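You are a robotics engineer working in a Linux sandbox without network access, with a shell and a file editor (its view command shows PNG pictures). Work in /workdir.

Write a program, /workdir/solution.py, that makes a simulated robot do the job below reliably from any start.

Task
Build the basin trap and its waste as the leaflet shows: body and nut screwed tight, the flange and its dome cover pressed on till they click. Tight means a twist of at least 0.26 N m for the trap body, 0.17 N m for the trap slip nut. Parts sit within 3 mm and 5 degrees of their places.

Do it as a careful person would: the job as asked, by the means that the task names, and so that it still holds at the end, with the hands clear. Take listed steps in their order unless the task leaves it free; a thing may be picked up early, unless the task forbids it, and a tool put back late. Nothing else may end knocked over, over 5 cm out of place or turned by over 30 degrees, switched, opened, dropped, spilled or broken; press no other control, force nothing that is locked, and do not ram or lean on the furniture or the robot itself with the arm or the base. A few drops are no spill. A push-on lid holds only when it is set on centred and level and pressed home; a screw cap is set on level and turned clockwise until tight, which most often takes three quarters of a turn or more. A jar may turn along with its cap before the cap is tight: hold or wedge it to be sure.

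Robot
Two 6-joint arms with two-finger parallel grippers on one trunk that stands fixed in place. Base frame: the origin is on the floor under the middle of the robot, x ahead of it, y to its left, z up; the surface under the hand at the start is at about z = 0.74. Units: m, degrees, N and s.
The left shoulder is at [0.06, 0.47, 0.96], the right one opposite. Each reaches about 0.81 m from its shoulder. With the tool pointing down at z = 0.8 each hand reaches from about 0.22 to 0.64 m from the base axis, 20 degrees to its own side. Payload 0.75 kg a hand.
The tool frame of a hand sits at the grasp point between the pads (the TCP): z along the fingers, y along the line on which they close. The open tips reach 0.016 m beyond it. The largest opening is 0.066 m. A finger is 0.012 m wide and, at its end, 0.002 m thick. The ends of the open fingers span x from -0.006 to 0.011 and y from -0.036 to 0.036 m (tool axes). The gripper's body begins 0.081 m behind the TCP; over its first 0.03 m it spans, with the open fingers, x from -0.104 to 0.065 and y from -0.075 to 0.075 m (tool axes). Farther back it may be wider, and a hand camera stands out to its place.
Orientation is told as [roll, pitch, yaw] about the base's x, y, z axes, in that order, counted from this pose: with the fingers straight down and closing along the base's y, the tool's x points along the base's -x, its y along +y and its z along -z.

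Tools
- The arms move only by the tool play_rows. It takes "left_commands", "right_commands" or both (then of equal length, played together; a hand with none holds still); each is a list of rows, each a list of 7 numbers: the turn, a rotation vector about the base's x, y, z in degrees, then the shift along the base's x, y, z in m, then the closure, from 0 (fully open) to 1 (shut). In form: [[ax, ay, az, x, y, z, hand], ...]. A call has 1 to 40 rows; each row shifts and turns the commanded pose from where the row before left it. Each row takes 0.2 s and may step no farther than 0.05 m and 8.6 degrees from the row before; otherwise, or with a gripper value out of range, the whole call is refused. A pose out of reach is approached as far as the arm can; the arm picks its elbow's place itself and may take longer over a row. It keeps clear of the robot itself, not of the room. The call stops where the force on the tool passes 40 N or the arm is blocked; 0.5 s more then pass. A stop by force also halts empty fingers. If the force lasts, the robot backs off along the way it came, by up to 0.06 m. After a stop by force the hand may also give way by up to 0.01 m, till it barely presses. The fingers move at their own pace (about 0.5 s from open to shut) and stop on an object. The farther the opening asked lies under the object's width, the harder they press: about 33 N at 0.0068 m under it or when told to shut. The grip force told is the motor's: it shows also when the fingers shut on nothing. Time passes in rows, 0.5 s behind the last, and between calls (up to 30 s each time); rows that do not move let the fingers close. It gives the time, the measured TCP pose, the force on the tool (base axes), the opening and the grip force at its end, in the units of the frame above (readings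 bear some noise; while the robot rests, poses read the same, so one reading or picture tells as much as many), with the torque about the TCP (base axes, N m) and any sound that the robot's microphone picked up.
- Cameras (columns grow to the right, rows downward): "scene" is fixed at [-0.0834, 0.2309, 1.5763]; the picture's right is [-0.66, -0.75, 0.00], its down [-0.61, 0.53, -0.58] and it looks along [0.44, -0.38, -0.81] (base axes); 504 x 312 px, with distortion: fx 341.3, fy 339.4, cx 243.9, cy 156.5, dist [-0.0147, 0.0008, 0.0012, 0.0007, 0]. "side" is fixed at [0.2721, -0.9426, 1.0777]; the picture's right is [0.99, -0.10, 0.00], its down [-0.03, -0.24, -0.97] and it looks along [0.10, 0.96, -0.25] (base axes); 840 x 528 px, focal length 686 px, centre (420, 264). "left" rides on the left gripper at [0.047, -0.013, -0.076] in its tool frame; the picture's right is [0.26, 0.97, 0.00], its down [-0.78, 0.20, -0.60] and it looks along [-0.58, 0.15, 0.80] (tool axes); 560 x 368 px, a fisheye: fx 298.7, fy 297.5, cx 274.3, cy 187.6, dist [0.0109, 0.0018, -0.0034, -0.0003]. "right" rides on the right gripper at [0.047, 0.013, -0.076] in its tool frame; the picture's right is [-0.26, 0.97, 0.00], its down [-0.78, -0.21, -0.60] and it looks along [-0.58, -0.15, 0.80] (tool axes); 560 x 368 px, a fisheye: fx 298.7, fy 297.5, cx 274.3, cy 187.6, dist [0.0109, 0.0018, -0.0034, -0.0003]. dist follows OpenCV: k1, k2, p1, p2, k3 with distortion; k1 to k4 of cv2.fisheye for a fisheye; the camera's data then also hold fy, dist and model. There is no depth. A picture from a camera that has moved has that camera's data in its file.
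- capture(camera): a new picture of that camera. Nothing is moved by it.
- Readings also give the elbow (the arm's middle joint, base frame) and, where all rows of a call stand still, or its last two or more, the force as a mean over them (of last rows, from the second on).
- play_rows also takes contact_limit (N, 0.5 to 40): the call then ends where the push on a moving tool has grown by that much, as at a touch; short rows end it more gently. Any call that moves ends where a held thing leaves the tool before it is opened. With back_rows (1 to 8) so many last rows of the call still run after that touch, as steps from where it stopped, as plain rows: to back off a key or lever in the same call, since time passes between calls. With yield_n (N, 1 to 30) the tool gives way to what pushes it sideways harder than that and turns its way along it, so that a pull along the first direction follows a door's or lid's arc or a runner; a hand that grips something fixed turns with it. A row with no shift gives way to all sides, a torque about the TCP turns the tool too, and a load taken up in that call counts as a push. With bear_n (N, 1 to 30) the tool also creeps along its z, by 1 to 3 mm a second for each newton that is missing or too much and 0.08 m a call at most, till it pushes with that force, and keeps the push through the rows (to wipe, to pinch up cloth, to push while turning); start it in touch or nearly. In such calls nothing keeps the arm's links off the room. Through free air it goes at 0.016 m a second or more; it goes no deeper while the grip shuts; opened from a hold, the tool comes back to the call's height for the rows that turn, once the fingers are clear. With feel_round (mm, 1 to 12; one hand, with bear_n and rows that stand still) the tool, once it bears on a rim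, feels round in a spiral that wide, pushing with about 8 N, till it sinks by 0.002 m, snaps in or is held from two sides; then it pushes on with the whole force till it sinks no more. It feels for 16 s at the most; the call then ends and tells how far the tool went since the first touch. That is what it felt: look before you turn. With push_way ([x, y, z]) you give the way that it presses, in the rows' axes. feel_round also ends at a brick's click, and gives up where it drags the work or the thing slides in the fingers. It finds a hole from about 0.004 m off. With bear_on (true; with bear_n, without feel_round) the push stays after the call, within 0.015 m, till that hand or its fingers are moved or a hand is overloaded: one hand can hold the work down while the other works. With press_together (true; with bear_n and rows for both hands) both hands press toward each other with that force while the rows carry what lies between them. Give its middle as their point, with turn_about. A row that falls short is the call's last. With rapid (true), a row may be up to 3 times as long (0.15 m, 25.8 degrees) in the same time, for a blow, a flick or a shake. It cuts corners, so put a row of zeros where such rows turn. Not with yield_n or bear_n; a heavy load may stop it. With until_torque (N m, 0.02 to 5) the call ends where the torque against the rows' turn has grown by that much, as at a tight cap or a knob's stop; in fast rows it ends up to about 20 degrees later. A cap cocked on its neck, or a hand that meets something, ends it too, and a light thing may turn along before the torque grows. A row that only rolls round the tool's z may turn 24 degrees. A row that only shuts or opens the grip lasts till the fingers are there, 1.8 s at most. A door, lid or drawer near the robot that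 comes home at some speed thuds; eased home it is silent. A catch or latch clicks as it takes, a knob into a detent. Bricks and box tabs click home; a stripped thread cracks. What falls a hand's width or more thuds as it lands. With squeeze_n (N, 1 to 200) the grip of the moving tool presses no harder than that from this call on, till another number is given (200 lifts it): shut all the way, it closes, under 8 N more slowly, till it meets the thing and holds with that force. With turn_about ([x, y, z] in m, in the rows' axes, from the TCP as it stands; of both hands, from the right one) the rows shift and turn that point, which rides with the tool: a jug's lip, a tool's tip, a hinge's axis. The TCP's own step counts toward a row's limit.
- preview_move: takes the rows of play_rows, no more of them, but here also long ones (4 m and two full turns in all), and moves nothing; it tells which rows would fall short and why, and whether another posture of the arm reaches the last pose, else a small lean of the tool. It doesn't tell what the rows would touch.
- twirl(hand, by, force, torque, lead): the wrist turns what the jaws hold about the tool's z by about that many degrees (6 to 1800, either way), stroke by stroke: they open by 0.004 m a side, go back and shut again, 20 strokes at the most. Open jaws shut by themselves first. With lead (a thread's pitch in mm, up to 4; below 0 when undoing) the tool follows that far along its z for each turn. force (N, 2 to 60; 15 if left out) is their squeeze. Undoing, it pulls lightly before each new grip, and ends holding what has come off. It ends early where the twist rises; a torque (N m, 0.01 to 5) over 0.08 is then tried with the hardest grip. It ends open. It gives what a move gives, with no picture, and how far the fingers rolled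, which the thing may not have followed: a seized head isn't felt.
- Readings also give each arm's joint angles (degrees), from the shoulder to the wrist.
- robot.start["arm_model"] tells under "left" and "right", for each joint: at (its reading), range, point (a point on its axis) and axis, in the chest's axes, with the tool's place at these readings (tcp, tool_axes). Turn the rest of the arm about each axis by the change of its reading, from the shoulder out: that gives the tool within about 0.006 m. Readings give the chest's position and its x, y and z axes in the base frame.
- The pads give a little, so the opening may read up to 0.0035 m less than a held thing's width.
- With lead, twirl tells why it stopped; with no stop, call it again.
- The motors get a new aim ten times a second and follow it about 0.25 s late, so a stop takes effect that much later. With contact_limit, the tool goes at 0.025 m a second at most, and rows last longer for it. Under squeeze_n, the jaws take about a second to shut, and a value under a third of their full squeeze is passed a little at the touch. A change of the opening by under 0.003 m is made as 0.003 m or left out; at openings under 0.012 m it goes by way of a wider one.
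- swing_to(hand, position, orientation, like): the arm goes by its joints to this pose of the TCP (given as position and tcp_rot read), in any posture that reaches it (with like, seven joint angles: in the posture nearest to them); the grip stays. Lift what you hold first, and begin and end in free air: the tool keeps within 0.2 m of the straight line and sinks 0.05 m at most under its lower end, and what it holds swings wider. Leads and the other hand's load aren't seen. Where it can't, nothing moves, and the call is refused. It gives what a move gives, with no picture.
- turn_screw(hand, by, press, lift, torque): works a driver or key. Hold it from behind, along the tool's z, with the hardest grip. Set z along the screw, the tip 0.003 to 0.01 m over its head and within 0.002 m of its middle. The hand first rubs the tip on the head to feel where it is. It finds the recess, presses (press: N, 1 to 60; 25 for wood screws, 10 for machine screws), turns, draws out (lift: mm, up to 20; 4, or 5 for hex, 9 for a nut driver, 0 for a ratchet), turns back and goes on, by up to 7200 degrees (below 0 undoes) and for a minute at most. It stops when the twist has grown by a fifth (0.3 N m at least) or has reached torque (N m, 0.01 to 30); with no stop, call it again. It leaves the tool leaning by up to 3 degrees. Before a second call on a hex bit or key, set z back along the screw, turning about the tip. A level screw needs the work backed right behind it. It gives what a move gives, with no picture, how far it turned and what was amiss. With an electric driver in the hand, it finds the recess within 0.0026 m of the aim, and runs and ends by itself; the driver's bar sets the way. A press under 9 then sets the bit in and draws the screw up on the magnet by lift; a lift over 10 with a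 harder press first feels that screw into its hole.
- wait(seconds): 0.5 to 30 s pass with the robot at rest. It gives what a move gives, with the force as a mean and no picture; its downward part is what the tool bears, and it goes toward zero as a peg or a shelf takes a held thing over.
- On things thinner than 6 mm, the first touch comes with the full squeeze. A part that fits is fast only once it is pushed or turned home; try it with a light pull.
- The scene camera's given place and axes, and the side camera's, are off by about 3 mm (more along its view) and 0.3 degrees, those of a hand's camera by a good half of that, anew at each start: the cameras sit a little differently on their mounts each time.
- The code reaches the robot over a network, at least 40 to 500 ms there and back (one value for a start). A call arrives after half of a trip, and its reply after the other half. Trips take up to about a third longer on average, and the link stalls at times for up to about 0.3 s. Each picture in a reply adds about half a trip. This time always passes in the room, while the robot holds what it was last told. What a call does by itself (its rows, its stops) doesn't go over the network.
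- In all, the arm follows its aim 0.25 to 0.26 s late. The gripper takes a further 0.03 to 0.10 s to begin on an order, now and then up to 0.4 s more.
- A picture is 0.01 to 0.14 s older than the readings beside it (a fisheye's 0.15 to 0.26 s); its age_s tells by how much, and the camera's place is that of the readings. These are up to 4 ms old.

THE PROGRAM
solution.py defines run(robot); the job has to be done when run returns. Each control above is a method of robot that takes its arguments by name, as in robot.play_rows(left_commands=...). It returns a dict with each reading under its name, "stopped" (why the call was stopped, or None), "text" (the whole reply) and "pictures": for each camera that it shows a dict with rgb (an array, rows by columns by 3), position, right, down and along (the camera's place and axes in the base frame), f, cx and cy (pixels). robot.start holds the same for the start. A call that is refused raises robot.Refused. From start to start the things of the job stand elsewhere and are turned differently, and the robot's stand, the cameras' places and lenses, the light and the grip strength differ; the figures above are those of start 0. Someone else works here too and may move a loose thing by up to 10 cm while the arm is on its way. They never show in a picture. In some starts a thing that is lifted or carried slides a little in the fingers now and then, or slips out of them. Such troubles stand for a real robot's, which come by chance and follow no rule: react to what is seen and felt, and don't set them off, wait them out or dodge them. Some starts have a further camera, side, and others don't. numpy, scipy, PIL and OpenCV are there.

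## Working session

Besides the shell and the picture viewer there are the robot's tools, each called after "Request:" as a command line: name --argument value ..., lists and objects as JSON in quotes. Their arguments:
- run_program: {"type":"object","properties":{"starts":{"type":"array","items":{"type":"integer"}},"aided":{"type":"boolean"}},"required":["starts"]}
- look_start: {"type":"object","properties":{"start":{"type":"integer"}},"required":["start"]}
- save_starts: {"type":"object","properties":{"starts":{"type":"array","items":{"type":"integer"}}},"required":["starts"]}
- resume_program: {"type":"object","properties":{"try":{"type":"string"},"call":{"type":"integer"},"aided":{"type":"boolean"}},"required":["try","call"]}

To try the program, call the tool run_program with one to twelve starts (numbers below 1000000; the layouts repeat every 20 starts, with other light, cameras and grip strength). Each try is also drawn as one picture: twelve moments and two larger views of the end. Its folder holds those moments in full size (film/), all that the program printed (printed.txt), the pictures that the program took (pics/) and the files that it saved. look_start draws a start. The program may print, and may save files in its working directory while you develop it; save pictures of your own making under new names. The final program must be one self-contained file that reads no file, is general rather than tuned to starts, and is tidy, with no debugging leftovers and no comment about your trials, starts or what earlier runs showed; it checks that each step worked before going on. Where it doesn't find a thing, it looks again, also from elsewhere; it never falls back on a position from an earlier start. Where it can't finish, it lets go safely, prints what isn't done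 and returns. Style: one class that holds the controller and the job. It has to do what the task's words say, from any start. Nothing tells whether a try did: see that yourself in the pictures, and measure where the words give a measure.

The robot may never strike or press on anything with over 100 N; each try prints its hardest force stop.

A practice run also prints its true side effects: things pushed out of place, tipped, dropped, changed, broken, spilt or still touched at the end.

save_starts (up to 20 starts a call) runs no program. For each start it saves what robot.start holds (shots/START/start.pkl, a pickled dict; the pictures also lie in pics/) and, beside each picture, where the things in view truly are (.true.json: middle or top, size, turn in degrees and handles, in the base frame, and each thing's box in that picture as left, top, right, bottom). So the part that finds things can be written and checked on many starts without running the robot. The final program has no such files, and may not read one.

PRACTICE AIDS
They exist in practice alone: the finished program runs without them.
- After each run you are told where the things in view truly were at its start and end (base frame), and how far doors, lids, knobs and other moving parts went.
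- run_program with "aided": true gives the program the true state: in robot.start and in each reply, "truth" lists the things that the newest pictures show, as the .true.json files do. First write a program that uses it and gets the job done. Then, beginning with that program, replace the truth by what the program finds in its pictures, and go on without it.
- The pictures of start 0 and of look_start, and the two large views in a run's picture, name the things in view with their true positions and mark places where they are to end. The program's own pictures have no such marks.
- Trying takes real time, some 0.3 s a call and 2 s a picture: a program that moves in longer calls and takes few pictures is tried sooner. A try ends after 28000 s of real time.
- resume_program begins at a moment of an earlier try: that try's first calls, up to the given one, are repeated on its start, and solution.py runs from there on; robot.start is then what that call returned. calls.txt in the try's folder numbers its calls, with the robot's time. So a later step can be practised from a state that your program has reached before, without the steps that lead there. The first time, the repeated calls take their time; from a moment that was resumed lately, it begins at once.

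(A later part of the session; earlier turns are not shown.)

```bash
cd /workdir && grep -n "SETBACK\|ERROR" runs/042_start*/printed.txt | cut -c1-260; echo; grep -v "^ *$" runs/042_start76/printed.txt | grep -v "stock \|swing" | cut -c1-230 | sed -n 1,140p
```

```text
runs/042_start76/printed.txt:131:[390 758s] SETBACK found no way to take the body ['work', 'work', 'carry_on', 'build_in', 'build_in', 'mount', 'fetch']
runs/042_start76/printed.txt:213:[596 1126s] SETBACK found no way to take the body ['work', 'work', 'carry_on', 'build_in', 'build_in', 'mount', 'fetch']
runs/042_start76/printed.txt:295:[796 1489s] SETBACK found no way to take the body ['work', 'work', 'carry_on', 'build_in', 'build_in', 'mount', 'fetch']
runs/042_start76/printed.txt:377:[993 1842s] SETBACK found no way to take the body ['work', 'work', 'carry_on', 'build_in', 'build_in', 'mount', 'fetch']
runs/042_start76/printed.txt:459:[1192 2198s] SETBACK found no way to take the body ['work', 'work', 'carry_on', 'build_in', 'build_in', 'mount', 'fetch']
runs/042_start76/printed.txt:541:[1387 2545s] SETBACK found no way to take the body ['work', 'work', 'carry_on', 'build_in', 'build_in', 'mount', 'fetch']
runs/042_start76/printed.txt:618:[1568 2874s] SETBACK the arm was stopped: stopped in row 5 (left hand): the held thing left the tool; the commanded pose is now the measured one ['carry_on', 'build_in', 'build_in', 'mount', 'fetch', 'restage', 'pick']
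runs/042_start76/printed.txt:631:    if s.setbacks > MAX_SETBACKS: raise KeyboardInterrupt('too many setbacks')
runs/042_start78/printed.txt:18:[59 180s] SETBACK the bowl is not where it was ['work', 'carry_on', 'build_in', 'build_in', 'place_bowl', 'fetch', 'pick']
runs/042_start79/printed.txt:132:[409 939s] SETBACK the arm was stopped: stopped in row 10 (left hand): the held thing left the tool; the commanded pose is now the measured one ['tighten', 'tighten', 'brace', 'brace', 'lift_stack', 'lift_stack', 'go']

checkpoint work0 call 0
[56 138s] doubts [] found 10
checkpoint 01_bowl call 56
[56 138s] === STEP bowl
[56 138s] site [-112.0, -96.0, 0.0] reach [0.53 0.59] in way ['nut']
[56 138s] plan nut 120 places -> ('right', 'slant 0', 'lean 0', 'cost 1', [54.0, 50.0, 67.0, -3.0, 61.0, -6.0]) cpu 3.1
[59 174s] refit nut at [-88.3, -104.0, 0.0] tilt 0.0 moved [-0.5, -0.7, -0.2] (0.307, True)  | true mid [-89.0, -102.0, 12.0] tilt 0 z [0.0, 24.0]
[62 179s] refit nut at [-88.1, -103.7, 0.0] tilt 0.0 moved [0.3, 0.2, 0.0] (0.298, True)  | true mid [-89.0, -102.0, 12.0] tilt 0 z [0.0, 24.0]
[65 184s]   settled [-0.1, 0.1, 0.1] in 2
[67 186s] closed gap 48.3
[69 188s] hold nut change [-0.0, -0.0, -0.6] [ 0.6 -0.3  0. ] agree 0.29 gap 48.3
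[70 192s] brought to [-112.0, -228.0, 0.0] q [ 47.  30. 102.  -2.  46.   0.]
[71 192s] hold nut change [-0.1, 0.0, -0.0] [-0.3 -0.4 -0. ] agree 0.29 gap 48.3
[77 204s]   lowered: left [0.7, 0.7, 2.1] in 4 push 3.0 F [-0.1, -0.1, 2.3]
[82 208s] refit nut at [-110.4, -226.9, 0.1] tilt 0.0 moved [0.2, 0.2, -0.4] (0.281, True)  | true mid [-112.0, -225.0, 12.0] tilt 0 z [0.0, 24.0]
[84 215s] plan bowl 24 places -> ('left', 'slant 10', 'lean 10', 'cost 4', [51.0, 46.0, 73.0, 1.0, 49.0, -9.0]) cpu 0.9
[87 221s] refit bowl at [-57.9, -17.6, 0.1] tilt 0.0 moved [-0.0, 0.4, -0.1] (0.301, True)  | true mid [-58.0, -17.0, 25.0] tilt 0 z [0.0, 50.0]
[90 226s] refit bowl at [-57.4, -17.8, 0.0] tilt 0.0 moved [0.5, -0.3, -0.1] (0.278, True)  | true mid [-58.0, -17.0, 25.0] tilt 0 z [0.0, 50.0]
[96 236s]   settled [-0.6, -0.0, -0.3] in 5
[98 239s] closed gap 54.6
[100 240s] hold bowl change [-0.7, 0.2, -0.4] [-0.1 -0.7 -0. ] agree 0.32 gap 54.6
[101 244s] brought to [-112.0, -96.0, 0.0] q [60. 51. 58. -0. 59.  2.]
[102 244s] hold bowl change [-0.0, 0.0, 0.6] [ 0.1 -0.  -0. ] agree 0.32 gap 54.2
[108 255s]   lowered: left [-0.4, 0.3, 2.3] in 3 push 3.0 F [-1.3, 2.6, 0.2]
[113 259s] refit bowl at [-112.3, -95.6, 0.1] tilt 0.0 moved [-0.1, 0.0, -0.6] (0.306, True)  | true mid [-113.0, -95.0, 25.0] tilt 0 z [0.0, 50.0]
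checkpoint 02_seal call 113
[113 259s] === STEP seal
[115 268s] plan seal 24 places -> ('left', 'slant 0', 'lean 0', 'cost 4', [43.0, 37.0, 93.0, -1.0, 48.0, 45.0]) cpu 0.8
[118 274s] refit seal at [-75.0, 124.8, 7.2] tilt 0.0 moved [0.1, -0.1, 0.2] (0.236, True)  | true mid [-74.0, 125.0, 9.0] tilt 0 z [7.0, 11.0]
[121 279s] refit seal at [-75.0, 124.9, 7.1] tilt 0.0 moved [-0.0, 0.0, -0.1] (0.245, True)  | true mid [-74.0, 125.0, 9.0] tilt 0 z [7.0, 11.0]
[126 288s]   settled [1.2, -0.7, -0.1] in 4
[128 291s] closed gap 3.4
[130 292s] hold seal change [-1.4, -0.1, -0.5] [ 0.3 -0.2 -0. ] agree 0.26 gap 3.4
[131 298s] brought to [-112.3, -95.6, 51.5] q [ 62.  51.  52.  -1.  73. -57.]
[135 304s] hold seal change [0.3, -0.9, -1.2] [ 0.2  1.  -0. ] agree 0.27 gap 3.4
[135 304s] sight: off axis [0.9, -0.4] z 70.8 tilt [-0.5 -0.4] base tilt [0. 0.] stack moved [-0.2, -0.2] agree 0.19
[139 308s] hold seal change [-0.2, 0.4, 0.2] [ 0.8 -1.  -0. ] agree 0.22 gap 3.4
[139 308s] sight: off axis [-0.2, 0.4] z 53.0 tilt [1.4 0.2] base tilt [0. 0.] stack moved [-0.1, -0.2] agree 0.19
[151 328s]   dipped in 11 off [0.9, -0.6, 2.8] F [1.5, -2.7, 0.6]
[156 338s]   lowered: left [0.0, -0.5, 1.7] in 5 push 9.0 F [0.1, -3.5, 8.7]
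[158 338s] hold seal change [-0.0, 0.2, 0.7] [-1.1  0.7 -0. ] agree 0.25 gap 3.4
[158 338s] sight: off axis [0.6, -0.9] z 52.6 tilt [-1.2  0.2] base tilt [0. 0.] stack moved [-0.3, 0.1] agree 0.17
[164 343s] inspect seal at [-112.5, -96.9, 46.5] tilt 1.4 (0.263, True) stack moved [0.2, -0.2] agree 0.21  | true mid [-113.0, -96.0, 49.0] tilt 2 z [46.0, 52.0]
[164 343s]   proud 10.9
[179 382s]   dipped in 6 off [0.3, 0.3, 0.8] F [-1.3, -1.7, 0.1]
[188 400s]   lowered: left [-0.1, 0.1, -0.1] in 9 push 12.0 F [2.7, 4.2, 9.3]
[194 410s] inspect seal at [-113.0, -97.7, 37.8] tilt 3.3 (0.26, True) stack moved [-0.6, -0.7] agree 0.29  | true mid [-114.0, -96.0, 38.0] tilt 0 z [36.0, 40.0]
[194 410s]   proud 2.6
[212 453s]   dipped in 10 off [-0.8, -0.9, -1.8] F [0.5, -0.4, -0.1]
[217 462s]   lowered: left [-0.2, -0.0, -0.2] in 5 push 3.0 F [1.5, 1.7, 4.1]
[223 472s] inspect seal at [-113.6, -98.6, 37.8] tilt 3.3 (0.275, True) stack moved [-0.4, -0.3] agree 0.20  | true mid [-114.0, -97.0, 38.0] tilt 0 z [36.0, 40.0]
[223 472s]   proud 2.6
checkpoint 03_body call 223
[223 472s] === STEP body
[227 488s] plan body 24 places -> None cpu 0.0
[227 488s] plan body 120 places -> ('right', 'slant 20', 'lean 20', 'cost 3', [39.0, 53.0, 51.0, -1.0, 54.0, -7.0]) cpu 0.8
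[230 494s] refit body at [94.8, -135.8, -0.1] tilt 0.0 moved [-0.6, 0.1, 0.1] (0.288, True)  | true mid [94.0, -149.0, 41.0] tilt 0 z [0.0, 82.0]
[232 498s] refit body at [95.1, -136.3, -0.0] tilt 0.0 moved [0.3, -0.5, 0.1] (0.289, True)  | true mid [94.0, -149.0, 41.0] tilt 0 z [0.0, 82.0]
[234 501s]   settled [0.2, 0.5, 0.4] in 1
[236 504s] closed gap 38.9
[238 506s] hold body change [-1.2, 0.2, 0.2] [ 0.2 -1.3  0. ] agree 0.27 gap 38.9
[239 509s] brought to [-112.0, 36.0, 0.0] q [64. 54. 45. -4. 60.  3.]
[240 509s] hold body change [0.1, -0.1, 0.4] [ 0.   0.1 -0.1] agree 0.28 gap 38.9
[246 521s]   lowered: left [-0.3, 1.0, 1.7] in 4 push 3.0 F [1.1, 3.0, 7.7]
[251 526s] refit body at [-112.5, 36.7, 0.1] tilt 0.0 moved [-0.3, -0.6, -0.1] (0.281, True)  | true mid [-109.0, 26.0, 41.0] tilt 0 z [0.0, 82.0]
[253 536s] plan body 24 places -> None cpu 0.0
[253 536s] plan body 120 places -> ('left', 'slant 0', 'lean 0', 'cost 2', [52.0, 33.0, 86.0, -1.0, 59.0, -6.0]) cpu 1.9
[256 542s] refit body at [-112.5, 38.0, 0.0] tilt 0.0 moved [0.1, 1.3, -0.1] (0.214, True)  | true mid [-109.0, 26.0, 41.0] tilt 0 z [0.0, 82.0]
[259 548s] refit body at [-112.6, 37.6, -0.0] tilt 0.0 moved [-0.2, -0.4, -0.1] (0.228, True)  | true mid [-109.0, 26.0, 41.0] tilt 0 z [0.0, 82.0]
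[263 554s]   settled [-0.2, -0.6, 0.3] in 3
[265 557s] closed gap 38.9
[267 558s] hold body change [-0.3, 1.0, -0.7] [-0.6 -0.1 -0.1] agree 0.23 gap 38.9
[268 560s] brought to [-112.0, 36.0, 0.0] q [52. 32. 84. -0. 62. -7.]
[269 560s] hold body change [-0.1, 0.0, 0.2] [-0.   0.1 -0. ] agree 0.24 gap 38.9
[274 570s]   lowered: left [0.2, -0.4, 1.4] in 4 push 3.0 F [-2.6, 3.1, -1.0]
[279 575s] refit body at [-111.5, 35.4, 0.0] tilt 0.0 moved [0.2, -0.2, -0.1] (0.22, True)  | true mid [-108.0, 23.0, 41.0] tilt 0 z [0.0, 82.0]
[281 581s] plan body 24 places -> None cpu 0.1
[281 581s] plan body 120 places -> ('left', 'slant 0', 'lean 0', 'cost 2', [52.0, 33.0, 86.0, -1.0, 59.0, -6.0]) cpu 2.0
[284 589s] refit body at [-111.5, 35.2, 0.0] tilt 0.0 moved [0.1, -0.1, 0.0] (0.211, True)  | true mid [-108.0, 23.0, 41.0] tilt 0 z [0.0, 82.0]
[287 593s] refit body at [-111.3, 34.9, 0.0] tilt 0.0 moved [0.2, -0.3, -0.0] (0.224, True)  | true mid [-108.0, 23.0, 41.0] tilt 0 z [0.0, 82.0]
[292 602s]   settled [0.4, 0.6, -1.4] in 4
[294 605s] closed gap 38.9
[296 606s] hold body change [0.8, 0.4, -0.0] [0.2 0.1 0.6] agree 0.22 gap 38.9
[296 606s] brought to [-112.0, 36.0, 0.0] q [52. 31. 85. -1. 62. -6.]
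[297 606s] hold body change [0.0, -0.0, 0.0] [-0.   0.1 -0.1] agree 0.21 gap 38.9
[303 618s]   lowered: left [1.1, -0.3, 1.6] in 4 push 3.0 F [-0.3, -1.7, -0.8]
[308 623s] refit body at [-110.2, 35.8, 0.1] tilt 0.0 moved [-0.1, 0.4, -0.2] (0.225, True)  | true mid [-107.0, 24.0, 41.0] tilt 0 z [0.0, 82.0]
[310 629s] plan body 24 places -> None cpu 0.0
[310 629s] plan body 120 places -> ('left', 'slant 0', 'lean 0', 'cost 2', [52.0, 33.0, 85.0, -1.0, 59.0, -7.0]) cpu 2.0
[313 637s] refit body at [-110.6, 35.9, 0.0] tilt 0.0 moved [-0.4, 0.0, -0.1] (0.196, True)  | true mid [-107.0, 24.0, 41.0] tilt 0 z [0.0, 82.0]
[316 642s] refit body at [-110.4, 36.1, -0.0] tilt 0.0 moved [0.2, 0.2, -0.0] (0.228, True)  | true mid [-107.0, 24.0, 41.0] tilt 0 z [0.0, 82.0]
[320 648s]   settled [-0.2, 0.4, 0.5] in 3
[322 651s] closed gap 38.9
[324 653s] hold body change [0.4, 0.1, -0.8] [0.1 0.  0.2] agree 0.23 gap 38.9
[324 653s] brought to [-112.0, 36.0, 0.0] q [52. 31. 84. -0. 63. -7.]
[325 653s] hold body change [-0.0, 0.0, -0.1] [-0. -0.  0.] agree 0.22 gap 38.9
[331 665s]   lowered: left [0.1, 0.3, 1.8] in 4 push 3.0 F [1.7, -0.7, 4.2]
[336 669s] refit body at [-112.9, 37.2, 0.0] tilt 0.0 moved [-0.3, -0.0, -0.1] (0.218, True)  | true mid [-109.0, 25.0, 41.0] tilt 0 z [0.0, 82.0]
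[338 676s] plan body 24 places -> None cpu 0.1
[338 676s] plan body 120 places -> ('left', 'slant 0', 'lean 0', 'cost 2', [52.0, 33.0, 86.0, -1.0, 59.0, -6.0]) cpu 2.1
[341 683s] refit body at [-112.7, 37.3, 0.0] tilt 0.0 moved [0.2, 0.1, -0.0] (0.206, True)  | true mid [-109.0, 25.0, 41.0] tilt 0 z [0.0, 82.0]
[343 686s] refit body at [-112.6, 37.1, 0.0] tilt 0.0 moved [0.1, -0.2, -0.0] (0.225, True)  | true mid [-109.0, 25.0, 41.0] tilt 0 z [0.0, 82.0]
[348 695s]   settled [-1.0, -0.5, 0.3] in 4
[350 697s] closed gap 38.9
[352 698s] hold body change [0.3, 1.1, -0.8] [-0.6  0.1  2.5] agree 0.21 gap 38.9
[353 700s] brought to [-112.0, 36.0, 0.0] q [52. 31. 85.  0. 61. -5.]
[354 700s] hold body change [-0.0, 0.0, 0.3] [-0.2 -0.  -2.4] agree 0.22 gap 38.9
[360 712s]   lowered: left [0.1, -0.6, 1.6] in 4 push 3.0 F [1.0, -2.2, 4.2]
[365 716s] refit body at [-112.8, 37.0, 0.0] tilt 0.0 moved [0.1, 0.2, -0.6] (0.203, True)  | true mid [-109.0, 25.0, 41.0] tilt 0 z [0.0, 82.0]
[367 723s] plan body 24 places -> None cpu 0.1
[367 723s] plan body 120 places -> ('left', 'slant 0', 'lean 0', 'cost 2', [52.0, 33.0, 86.0, -1.0, 59.0, -4.0]) cpu 2.0
[370 730s] refit body at [-112.9, 37.1, 0.1] tilt 0.0 moved [-0.1, 0.1, 0.0] (0.207, True)  | true mid [-109.0, 25.0, 41.0] tilt 0 z [0.0, 82.0]
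[372 733s] refit body at [-113.2, 37.6, 0.0] tilt 0.0 moved [-0.3, 0.5, -0.0] (0.232, True)  | true mid [-109.0, 25.0, 41.0] tilt 0 z [0.0, 82.0]
[374 737s]   settled [-0.3, -0.0, -0.1] in 1
[376 739s] closed gap 38.9
[378 741s] hold body change [-0.9, 0.2, -0.2] [-0.1 -0.   0.2] agree 0.22 gap 38.9
[379 743s] brought to [-112.0, 36.0, 0.0] q [52. 31. 85. -0. 62. -7.]
[380 743s] hold body change [0.0, 0.0, -0.1] [ 0.  -0.   0.2] agree 0.23 gap 38.9
[385 753s]   lowered: left [0.7, -1.5, 1.5] in 4 push 3.0 F [2.3, -2.9, 5.8]
[390 758s] refit body at [-111.9, 34.9, 0.1] tilt 0.0 moved [-0.4, 0.3, -0.2] (0.235, True)  | true mid [-108.0, 23.0, 41.0] tilt 0 z [0.0, 82.0]
[390 758s] SETBACK found no way to take the body ['work', 'work', 'carry_on', 'build_in', 'build_in', 'mount', 'fetch']
Setback: found no way to take the body
checkpoint work1 call 390
[425 842s] doubts [] found 10
checkpoint 04_body call 425
[425 842s] === STEP body
[425 842s] plan body 24 places -> None cpu 0.1
[425 842s] plan body 120 places -> ('left', 'slant 0', 'lean 0', 'cost 2', [52.0, 34.0, 85.0, -1.0, 59.0, -6.0]) cpu 1.9
[428 854s] refit body at [-111.8, 34.9, 0.1] tilt 0.0 moved [-0.2, 0.8, 0.1] (0.218, True)  | true mid [-108.0, 23.0, 41.0] tilt 0 z [0.0, 82.0]
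[431 859s] refit body at [-111.6, 34.7, 0.0] tilt 0.0 moved [0.1, -0.2, -0.0] (0.236, True)  | true mid [-108.0, 23.0, 41.0] tilt 0 z [0.0, 82.0]
[436 867s]   settled [1.0, -0.9, 0.9] in 4
[438 870s] closed gap 38.9
[440 872s] hold body change [0.2, -0.1, -0.3] [0.2 0.1 0.4] agree 0.23 gap 38.9
[441 874s] brought to [-112.0, 36.0, 0.0] q [52. 31. 85. -1. 62. -6.]
[442 874s] hold body change [-0.0, 0.0, 0.0] [-0.  0. -0.] agree 0.23 gap 38.9
[447 883s]   lowered: left [-0.3, -0.4, 1.4] in 4 push 3.0 F [0.8, -1.5, 4.0]
[452 888s] refit body at [-113.0, 36.8, 0.0] tilt 0.0 moved [0.1, 0.3, -0.0] (0.212, True)  | true mid [-109.0, 25.0, 41.0] tilt 0 z [0.0, 82.0]
[454 894s] plan body 24 places -> None cpu 0.1
[454 894s] plan body 120 places -> ('left', 'slant 0', 'lean 0', 'cost 2', [52.0, 33.0, 86.0, -1.0, 59.0, -6.0]) cpu 2.1
[457 902s] refit body at [-113.0, 36.7, 0.0] tilt 0.0 moved [-0.0, -0.1, 0.0] (0.22, True)  | true mid [-109.0, 25.0, 41.0] tilt 0 z [0.0, 82.0]
```

View /workdir/runs/042_start76/film.png

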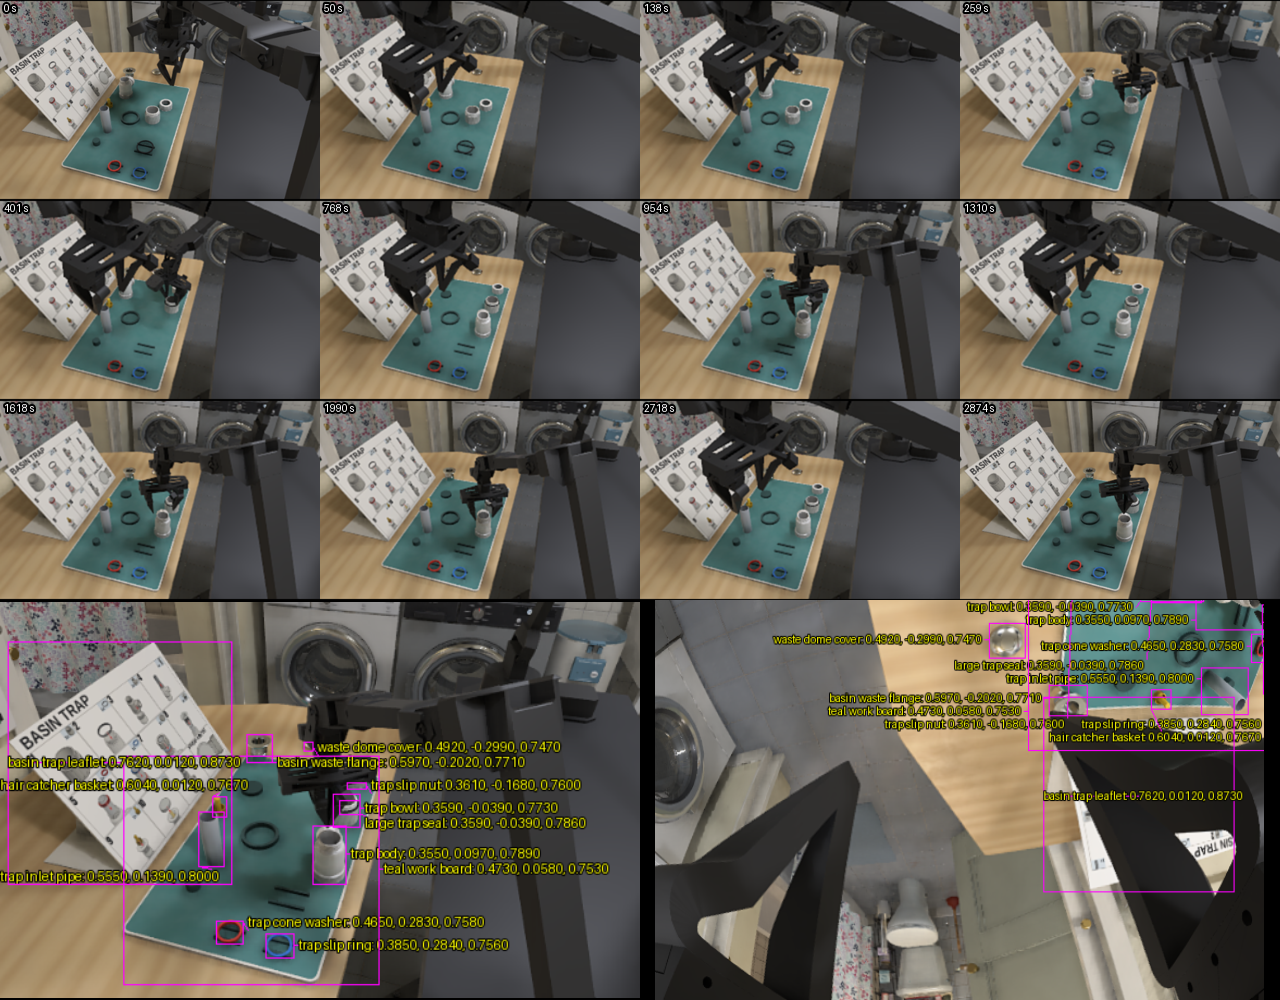

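```bash
cd /workdir && cat src/n_planning.py src/p_handling.py src/g_recipes.py
```

```text
    # -------------------------------------------------------------- finding the way

    def other(self, arm):
        return self.arms[arm is self.arms[0]]

    def shoulder(self, arm):
        return carry(base_pose(arm.name, arm.errors), SHOULDER[arm.name])

    def parts_but(self, *but):
        return [part for part in self.parts.values() if not any(part is one for one in but)]

    def cloud(self, arm, q, gap):
        """Points on a hand and its forearm, and the room that each of them needs."""
        tool = self.tool(arm, q)
        elbow = carry(base_pose(arm.name, arm.errors), elbow_at(arm.name, q))
        forearm = np.linspace(elbow, carry(tool, -Z * HAND_LENGTH), 8)
        return np.vstack([hand_points(tool, gap), forearm]), np.r_[HAND_MARGIN, [0.045] * 8]

    def room(self, points, *but):
        """Distance of points from the table and all that lies on it."""
        centre = points.mean(0)
        span = np.linalg.norm(points - centre, axis=1).max() + 0.12
        near = [part for part in self.parts_but(*but) + self.fixtures
                if np.linalg.norm(part.pose[:3, 3] - centre) < span]
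        return np.min([points[:, 2] - floor_under(points) - self.unknown_height,
                       off_leaflet(points, self.leaflet), distance_to(points, near)], 0)

    def margins(self, arm, q, gap, but=(), load=False):
        """The room that each point of a hand, and of its load, has to spare at these joint angles."""
        points, needs = self.cloud(arm, q, gap)
        if load:
            points = np.vstack([points, carry(self.tool(arm, q) @ arm.hold, arm.held.skin)])
            needs = np.r_[needs, np.zeros(len(arm.held.skin))]
        other = self.other(arm)
        theirs, their_needs = self.cloud(other, other.q, other.gap)
        apart, index = cKDTree(theirs).query(points, distance_upper_bound=0.12)
        apart -= np.r_[their_needs, 0][index] + 0.004
        own = off_platform(carry(inverse(base_pose(arm.name, arm.errors)), points))
        return np.min([self.room(points, arm.held, *but), apart, own], 0) - needs

    def clearance(self, arm, q):
        return self.margins(arm, q, arm.gap, load=bool(arm.held)).min()

    def way_up(self, arm, q, rise, back=0.0):
        """Joint angles that raise the tool and back it off, drawing it in as far as the arm's length asks."""
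        tool = shifted(backed(self.tool(arm, q), back), Z * rise)
        wrist = carry(tool, -Z * HAND_LENGTH) - self.shoulder(arm)
        excess = np.linalg.norm(wrist[:2]) - np.sqrt(max(0.598**2 - wrist[2]**2, 0))
        return self.line(arm, q, shifted(tool, -unit(wrist * [1, 1, 0]) * max(excess, 0)), 0.03) if rise + back else []

    def route(self, arm, goal, detours=0):
        """The lowest clear path to joint angles: direct, by way of home or by one of some random
        detours. None if there is none."""
        least = min(self.clearance(arm, arm.q), self.clearance(arm, goal))
        need = min(0.015, 0.7 * least - MM, least - MM) - 0.003 * (detours > 0)
        level = self.tool(arm, goal)[2, 3] - self.tool(arm)[2, 3]
        rises = [(0, 0)] + [(rise + max(level, 0), rise + max(-level, 0)) for rise in (0, 0.04, 0.09, 0.15, 0.22)]
        ends = [(self.way_up(arm, arm.q, first, back), self.way_up(arm, goal, last, back))
                for back in (0, 0.06) for first, last in rises]
        asides = filter(allowed, [end + self.chance.normal(0, 15, 6) for end in [arm.q, goal] * detours])
        for via, (out, into) in product([[], [HOME], *([aside] for aside in asides)], ends):
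            if out is None or into is None:
                continue
            stops = [[arm.q, *out][-1], *via, [goal, *into][-1]]
            over = sum((self.between(arm, a, b) for a, b in zip(stops, stops[1:])), [])
            path = out + over + [goal, *into][::-1][1:]
            if all(self.clearance(arm, q) > need for q in path) and \
                    all(self.clearance(arm, (a + b) / 2) > need for a, b in zip([arm.q, *path], path)):
                return path
        return None

    def travel(self, arm, goal):
        """Go to joint angles round whatever is in the way, swinging by the joints through a straight wrist."""
        if np.abs(goal - arm.q).max() < 1:
            return
        path = self.route(arm, goal) or self.route(arm, goal, 40)
        if path is None:
            raise Setback("found no clear way for the %s hand" % arm.name)
        for bend, stretch in groupby((q for q in path if abs(q[4]) > STRAIGHT_WRIST), lambda q: np.sign(q[4])):
            stretch = list(stretch)
            if bend != np.sign(arm.q[4]):
                self.swing(arm, stretch[0])
            self.steer(arm, stretch)

    def strain(self, q):
        """How awkward a posture is: near a straight elbow or wrist, or a joint's limit."""
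        spare = np.minimum(q - JOINT_LOW, JOINT_HIGH - q).min()
        wrist = max(30 - abs(q[4]), 0) + 10 * (q[4] < 0) + (abs(q[3]) + abs(q[5])) / 40
        return max(50 - q[2], 0) + max(12 - spare, 0) + wrist

    def easiest(self, arm, options, gap, rise=0.0, but=(), wound=False):
        """Of some (cost, tool pose), the one that is least awkward and least crowded, with room
        to back off and to rise; None if none is clear. Wound, the wrist can turn far clockwise."""
        ranked, best = [], None
        for cost, tool in options:
            q = self.joints(arm, tool, HOME)
            near = q is not None and [q, *(self.joints(arm, there, q) for there in
                                           (backed(tool, 0.03), shifted(tool, Z * rise)))]
            if near and all(at is not None for at in near):
                cost += max(map(self.strain, near)) + wound * (MIRROR[arm.name] * q[5] + 160) / 4
                ranked.append(SimpleNamespace(cost=cost, arm=arm, tool=tool, near=near))
        for option in sorted(ranked, key=lambda option: option.cost):
            if best and best.cost < option.cost + 0.5 * best.crowding:
                break
            margins = np.concatenate([self.margins(arm, q, gap, but) for q in option.near[:2]])
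            option.crowding = 300 * np.linalg.norm(np.maximum(0.008 - margins, 0))
            option.cost += option.crowding + 3000 * max(0.002 - margins.min(), 0)
            if margins.min() > -MM and (best is None or option.cost < best.cost):
                best = option
        return best

    def viewpoint(self, arm, target, distance, lean, heading, either_way=False):
        """Joint angles from which a hand sees a point, as nearly as may be from that far, at that
        lean and along that heading; None if it can't see the point at all."""
        options, own = [], bearing(target - self.shoulder(arm))
        sight = arm.mount[:3, :3] @ unit(np.array([0, -0.27, 1]))
        for swing, tip, scale in product(range(-90, 91, 15), (-15, 0, 15, 30, 45, 60), (1, 1.2, 1.5, 1.9)):
            axes = tool_axes(own + swing, tip)
            q = self.joints(arm, pose(target - axes @ (arm.mount[:3, 3] + sight * distance * scale), axes), HOME)
            if q is not None:
                askew = abs(wrap(2 * (own + swing - heading)) / 2 if either_way else wrap(own + swing - heading))
                options.append((40 * scale + abs(tip - lean) / 2 + askew / 3 + self.strain(q) / 4, q))
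        others = [part for part in self.parts.values() if distance_to(target[None], [part])[0] > 0.02]
        for _, q in sorted(options, key=lambda option: option[0])[:120]:
            eye = true_camera(arm, arm.errors, q)[:3, 3]
            if not hidden(target[None], eye, others)[0] and self.clearance(arm, q) > 0.018 and self.route(arm, q):
                return q
        return None

    def park(self, arm):
        """Send a hand home. Over many rows, or at a stop, the motors' aim strays from what is known of it."""
        self.travel(arm, HOME)
        if arm.rows > 100:
            self.swing(arm, HOME)

    def park_both(self):
        """Send both hands home, first the one that has a clear way."""
        for arm in sorted(self.arms, key=lambda arm: self.route(arm, HOME) is None):
            self.park(arm)

    # -------------------------------------------------------------- taking and putting

    def plan(self, part, places, most_slant, rise, wound=False):
        """The easiest way to take a part and bring it to one of some (cost, pose); None if there is none."""
        plans, name = [], part.name
        gap, but = opening_for(part), [part] * (name in WALL)
        for arm, slant, side in product(self.arms, range(-most_slant, most_slant + 1, 10),
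                                        (-1, 1) if name in WALL else (0,)):
            tools = [off_floor(part.pose @ grasp(part, around, slant, side)) for around in range(0, 360, 15)]
            take = self.easiest(arm, [(25 * abs(tool[2, 1]), tool) for tool in tools if tool[2, 2] < -0.2],
                                gap, 0.02, but)
            if take:
                take.grasp = inverse(part.pose) @ take.tool
                put = self.easiest(arm, [(cost, off_floor(place @ take.grasp)) for cost, place in places],
                                   gap, rise, [part, *self.stack * (name in WALL)], wound)
                if put:
                    plans.append((take.cost + put.cost + abs(slant) * (0.6 if name in WALL else 0.2), take))
        return min(plans, key=lambda plan: plan[0])[1] if plans else None

    def pick(self, part, take):
        """Take a part as planned and lift it. Tell whether that was done: the plan may not suit
        the part as it is seen from near."""
        arm, how = take.arm, part.how
        hovers = [self.joints(arm, backed(take.tool, distance), take.near[0]) for distance in (0.06, 0.045)]
        self.travel(arm, next(q for q in [*hovers, take.near[1]] if q is not None))
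        self.set_grip(arm, FULL_GAP)
        shot = self.look(arm)
        if not self.refit(part, [shot], 7):
            raise Setback("the %s is not where it was" % part.name)
        q = self.joints(arm, part.pose @ take.grasp)
        if q is None or self.margins(arm, q, opening_for(part), [part] * (part.name in WALL)).min() < -2 * MM:
            return False
        stands_out = part.height - how.grip if take.grasp[2, 2] < 0 else how.grip
        tips_clear = min(stands_out + how.depth + 6 * MM + 0.02 * np.hypot(*take.grasp[:2, 2]), 0.03)
        self.settle(arm, backed(part.pose @ take.grasp, tips_clear), MM, 2)
        if not self.refit(part, [self.look(arm), shot][:1 + (part.pose[2, 2] < 0.999)], 3):
            raise Setback("the %s has been moved" % part.name)
        self.set_grip(arm, opening_for(part))
        self.settle(arm, part.pose @ take.grasp, 0.7 * MM, 4)
        self.close_on(arm, part)
        arm.held, arm.hold, arm.source = part, inverse(self.tool(arm)) @ part.pose, self.tool(arm)
        arm.hold[1, 3] += (inverse(take.grasp) - arm.hold)[1] @ [0, 0, how.grip, 1]
        self.steer(arm, self.way_up(arm, arm.q, 0.025) or [take.near[2]])
        arm.over_source = arm.q
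        self.check_hold(arm, self.look(arm))
        return True

    def close_on(self, arm, part):
        self.set_grip(arm, 0, part.how.squeeze)
        self.play(arm, [arm.aim] * 3)
        if not grips(arm, part):
            raise Setback("the fingers did not close on the %s as they should" % part.name)

    def let_go(self, arm, gap, distance=0.03):
        """Open the fingers where they are, and draw them back."""
        self.ease(arm)
        arm.held = None
        self.set_grip(arm, gap)
        self.draw_back(arm, distance)

    def draw_back(self, arm, distance):
        self.steer(arm, self.way_up(arm, arm.q, 0, distance) or self.way_up(arm, arm.q, 0, distance / 2) or [arm.q])

    def bring(self, arm, places, rise, wound=False):
        """Take the held part to that far over the easiest of some (cost, pose); return that pose."""
        part = arm.held
        put = self.easiest(arm, [(cost, off_floor(place @ inverse(arm.hold))) for cost, place in places],
                           opening_for(part), rise, self.stack * (part.name in WALL), wound)
        if put is None:
            raise Setback("the %s cannot be brought to its place as it is held" % part.name)
        self.travel(arm, put.near[2])
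        return put.tool @ arm.hold

    def tool_for(self, arm, foot, axis=Z):
        """The tool's pose that puts the held part's foot at a point, with its axis along a way."""
        rotation = (self.tool(arm) @ arm.hold)[:3, :3]
        return pose(foot, turn_onto(rotation[:, 2], axis) @ rotation) @ inverse(arm.hold)

    def set_down(self, arm, places):
        """Put the held part on the board, in the easiest of some (cost, pose)."""
        part, place = arm.held, self.bring(arm, places, 0.02)
        self.check_hold(arm, self.look(arm))
        goal = self.tool_for(arm, place[:3, 3], place[:3, 2])
        self.settle(arm, shifted(goal, Z * 0.006), MM, 2)
        self.lower(arm, shifted(goal, -Z * 1.5 * MM), 3)
        self.let_go(arm, opening_for(part))
        self.set_grip(arm, FULL_GAP)
        if not self.refit(part, [self.look(arm)], 4):
            raise Setback("the %s did not stay where it was put" % part.name)

    def board_spots(self, margin):
        spots = FIELD[::3, ::3, 0].reshape(-1, 3) * [1, 1, 0]
        return spots[beyond_board(spots) < -margin]

    def reaches(self, spots):
        """How far spots lie from the nearer shoulder and from the farther, as seen from above."""
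        return np.sort([np.linalg.norm((spots - self.shoulder(arm))[:, :2], axis=1) for arm in self.arms], 0)

    def off_platform(self, spots):
        return off_platform(carry(inverse(base_pose(HANDS[0], self.arms[0].errors)), spots))

    def free_spots(self, part, radius):
        """A few empty spots of the board, away from the site and within easy reach, as (cost, spot)."""
        spots = self.board_spots(min(radius, 0.03) + 0.008)
        others = self.parts_but(part) + self.fixtures
        room = np.min([distance_to(spots + Z * height, others) for height in (0.003, 0.03)], 0) - radius
        costs = 300 * np.maximum(self.reaches(spots)[0] - 0.47, 0) + 500 * np.maximum(0.04 - room, 0)
        costs += 500 * np.maximum(0.07 - self.off_platform(spots), 0)
        costs[(room < 0.01) | (np.linalg.norm(spots - self.site, axis=1) < radius + 0.085)] = np.inf
        chosen = []
        while len(chosen) < 5 and costs.min() < np.inf:
            chosen.append((costs.min(), spots[costs.argmin()]))
            costs[np.linalg.norm(spots - chosen[-1][1], axis=1) < 0.05] = np.inf
        return chosen

    def upright_places(self, part):
        radius = np.linalg.norm(part.skin[:, :2], axis=1).max()
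        return [(cost, place) for cost, spot in self.free_spots(part, min(radius, 0.04))
                for place in all_round(spot) if self.room(carry(shifted(place, Z * 0.01), part.skin), part).min() > 0.007]

    def lying_places(self, part):
        """Places for a part to lie with its top toward a shoulder, from where it can be stood up."""
        rotation = part.pose[:3, :3]
        if abs(rotation[2, 2]) > 0.5:
            rotation = turn(X * LYING.get(part.name, 90))
        places = []
        for cost, spot in self.free_spots(part, part.height / 2):
            homeward = min((self.shoulder(arm) - spot for arm in self.arms), key=np.linalg.norm)
            for swing in range(-90, 91, 15):
                yaw = bearing(homeward) - bearing(rotation[:, 2]) + swing
                place = shifted(rested(part, turn(Z * yaw) @ rotation), spot)
                if self.room(carry(shifted(place, Z * 0.01), part.skin), part).min() > 0.005:
                    places.append((cost + abs(swing) / 3, place))
        return places

    def restage(self, part):
        """Stand a part upright on a free spot or, if no hand can, lay it so that one can next time.
        The pipe may have either end up."""
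        self.park_both()
        upturned = part.pose[2, 2] < -0.7
        part.how = UPTURNED.get(part.name, part.how) if upturned else part.how
        ends = [part.pose] + [part.pose @ pose(Z * part.height, turn(X * 180))] * (part.name == "pipe")
        for places_for, part.pose in product((self.upright_places, self.lying_places), ends):
            places = places_for(part)
            take = self.plan(part, places, 160 if upturned else 120, 0.02)
            if take:
                if self.pick(part, take):
                    self.set_down(take.arm, places)
                part.how = RECIPES[part.name]
                return
        raise Setback("no hand can take the %s" % part.name)

    def fetch(self, part, places, rise, wound=False):
        """Take a part so that it can go to one of some places, moving it first if need be; return the arm."""
        for _ in range(6):
            self.park_both()
            take = self.plan(part, places, part.how.slant, rise, wound)
            if take is None:
                self.restage(part)
            elif self.pick(part, take):
                return take.arm
        raise Setback("found no way to take the %s" % part.name)


# ------------------------------------------------------------------ how each part is handled

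def recipe(onto, squeeze, slant, *millimetres):
    names = ("grip", "depth", "width", "meets", "freed", "seat")
    return SimpleNamespace(onto=onto, squeeze=squeeze, slant=slant, **dict(zip(names, np.array(millimetres) * MM)))


# In the leaflet's order: the part that it goes onto, the squeeze (N), the most that the hand may
# slant against its axis; in mm the height of the grip on it, how far the tips reach past that and
# its width there; then the height of its foot where it meets the stack, is let go and is home.
RECIPES = {
    "bowl": recipe(None, 200, 40, 28, 8, 56.4, 0, 0, 0),
    "seal": recipe("bowl", 15, 10, 2, 2.5, 3.9, 51, 51.5, 36),
    "body": recipe("bowl", 200, 0, 76, 6, 40.6, 50, 48.5, 40),
    "pipe": recipe("body", 25, 30, 92, 6, 32, 122, 67, 66),
    "washer": recipe("pipe", 15, 20, 5, 2, 3.8, 171, 168, 122),
    "ring": recipe("pipe", 12, 20, 1.5, 3, 40.6, 171, 160, 129),
    "nut": recipe("pipe", 200, 20, 14, 6, 51, 150, 142, 112),
    "flange": recipe("pipe", 25, 20, 44.5, 7.5, 58.4, 171, 157, 155),
    "basket": recipe("flange", 15, 30, 31, 5, 11.6, 201, 180, 177),
    "dome": recipe("basket", 20, 20, 4.5, 3.5, 51.8, 215, 208.5, 207),
}
# Upside down, these are taken by their foot instead.
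UPTURNED = {"nut": recipe(None, 25, 0, 6, 5, 51), "flange": recipe(None, 25, 0, 10, 6, 37.6)}
# The soft rings are pinched by their wall, at this radius, so that they stay round.
WALL = {"seal": 26.6 * MM, "washer": 18.1 * MM}
# The twist (N m) at which a thread is tight, and the threads' pitch.
TIGHT, PITCH = {"body": 0.26, "nut": 0.17}, 3 * MM
CLICKING = ("flange", "dome")
# The opening with which the fingertips push a part home.
PUSH_GAP = {"seal": 51.5 * MM, "pipe": 27.5 * MM, "washer": 34.5 * MM, "ring": 34.5 * MM,
            "flange": 44 * MM, "basket": 0.0, "dome": 0.0}
FULL_GAP, TIP, PAD_MIDDLE = 66 * MM, 16 * MM, 3.5 * MM


def slanted(around, slant):
    """Axes of a tool that comes down a part's axis, slanted about the line on which it closes."""
    return turn(Z * around) @ turn(Y * slant) @ FINGERS_DOWN


def grasp(part, around, slant=0, side=0):
    """The tool's pose in a part's frame. A threaded part is held on the axis of the wrist."""
    axes = slanted(around, slant)
    held_at = [0 if part.name in TIGHT else PAD_MIDDLE, side * WALL.get(part.name, 0), TIP - part.how.depth]
    return pose(Z * part.how.grip - axes @ held_at, axes)


def opening_for(part):
    return min(part.how.width + (9 if part.name in WALL else 16) * MM, FULL_GAP)


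def grips(arm, part):
    """Whether the fingers stand as far apart as they do on this part; they and their pads give."""
    return 0.88 * part.how.width - 2.5 * MM < arm.gap < part.how.width + (1 if part.name in WALL else 3) * MM


def wrist_room(arm):
    """How much farther the wrist can turn clockwise."""
    return 160 - MIRROR[arm.name] * arm.q[5]


def backed(tool, distance):
    return shifted(tool, -tool[:3, 2] * distance)


def off_floor(tool):
    """The tool's pose, raised by a little if its fingertips would reach into what lies flat under a thin part."""
    tips = carry(tool, FINGER[0, [[1, 3, 0], [2, 3, 0]]])
    return shifted(tool, Z * np.clip(np.max(floor_under(tips) - tips[:, 2]), 0, 0.003))


def all_round(point, rotation=np.eye(3)):
    """A pose at a point, turned every way about the vertical."""
    return [pose(point, turn(Z * yaw) @ rotation) for yaw in range(0, 360, 15)]
```

```bash
cd /workdir && cat dev/lib.py | head -60; ls runs/042_start76/*.pkl | head -20
```

```text
"""exec-able: loads src + helpers for offline work"""
import glob,sys,pickle,time
exec(''.join(open(f).read() for f in sorted(glob.glob('/workdir/src/*.py'))))
sys.path.insert(0,'/workdir/dev'); from cam0 import sheet
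np.set_printoptions(precision=2,suppress=True,linewidth=220)
def rundir(n,s=None): return sorted(glob.glob('/workdir/runs/%03d_start%s'%(n,'*' if s is None else s)))[0]
def load_shots(n,s=None,a=-1,b=1e9):
    out=[]
    for d in pickle.load(open(rundir(n,s)+'/shots.pkl','rb')):
        if not a<=d.get('n',0)<=b: continue
        sh=SimpleNamespace(**d)
        if sh.image.ndim<3: sh.image=cv2.GaussianBlur(cv2.imdecode(sh.image,1).astype(np.float32),(0,0),.7)
        sh.image=sh.image.astype(np.float32); out.append(sh)
    return out
def bgr(shot): return np.ascontiguousarray(np.clip(shot.image[...,::-1],0,255).astype(np.uint8))
def save(ims,cols,name='a'): cv2.imwrite('/workdir/v/%s.png'%name,sheet(ims,cols))
def text(im,t,at=(3,14),col=(0,255,255),s=.45): cv2.putText(im,str(t),at,0,s,(0,0,0),3); cv2.putText(im,str(t),at,0,s,col,1); return im
def overlay(s,parts,centre=None,w=160,size=400,col=(0,0,255),gamma=1,others=()):
    c=project(s,centre if centre is not None else carry(parts[0].pose,Z*SHAPES[parts[0].name][0].tubes[:,3].max()/2)); k=size/w
    im=cv2.resize(cv2.getRectSubPix(bgr(s),(w,w),tuple(map(float,np.clip(c,-500,1000)))),(size,size),interpolation=cv2.INTER_CUBIC); eye=s.camera[:3,3]
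    im=(255*(im/255.)**gamma).astype(np.uint8)
    for p in parts:
        pts,_=edges_of(p,eye,4*np.linalg.norm(eye-p.pose[:3,3])/300); pts=pts[~hidden(pts,eye,[*parts,*others])]
        for u in (project(s,pts)-c)*k+(size-1)/2:
            if abs(u).max()<2000: cv2.circle(im,(int(u[0]*8),int(u[1]*8)),7,col if p.name!='washer' else (255,255,0),-1,cv2.LINE_AA,3)
    return im[::-1,::-1].copy()
def P(name,T): return new_part(name,T)
def truth_pose(truth,n):
    b=truth['board']; B=inverse(pose([*b['centre'][:2],.748],turn(Z*(b['yaw']+90)))); t=truth[n]
    c=carry(B,t['centre']); R=turn(Z*(t['yaw']-b['yaw']-90))
    return pose(c-R@[0.013*(n=='body'),0,t['size'][2]/2],R)
def survey_of(l): return load_shots(28+(l>=10),20+l)
def state_of(l): return pickle.load(open(rundir(28+(l>=10),20+l)+'/ck_cal.pkl','rb'))
def centre_of(truth,n):
    b=truth['board']; return carry(inverse(pose([*b['centre'][:2],.748],turn(Z*(b['yaw']+90)))),truth[n]['centre'])
def builder_of(path):
    n,state,truth=pickle.load(open(path,'rb')); b=TrapBuilder.__new__(TrapBuilder); vars(b).update(offered=None, lifter=None); vars(b).update(state); vars(b).setdefault('known',dict(b.parts)); b.truth=truth; [vars(p).setdefault('how',RECIPES.get(p.name)) for p in b.parts.values()]; [vars(a).setdefault('rows',0) for a in b.arms]; return b
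runs/042_start76/ck_01_bowl.pkl
runs/042_start76/ck_02_seal.pkl
runs/042_start76/ck_03_body.pkl
runs/042_start76/ck_04_body.pkl
runs/042_start76/ck_05_body.pkl
runs/042_start76/ck_06_body.pkl
runs/042_start76/ck_07_body.pkl
runs/042_start76/ck_08_body.pkl
runs/042_start76/ck_09_body.pkl
runs/042_start76/ck_work0.pkl
runs/042_start76/ck_work1.pkl
runs/042_start76/ck_work2.pkl
runs/042_start76/ck_work3.pkl
runs/042_start76/ck_work4.pkl
runs/042_start76/ck_work5.pkl
runs/042_start76/ck_work6.pkl
runs/042_start76/log.pkl
runs/042_start76/shots.pkl
```

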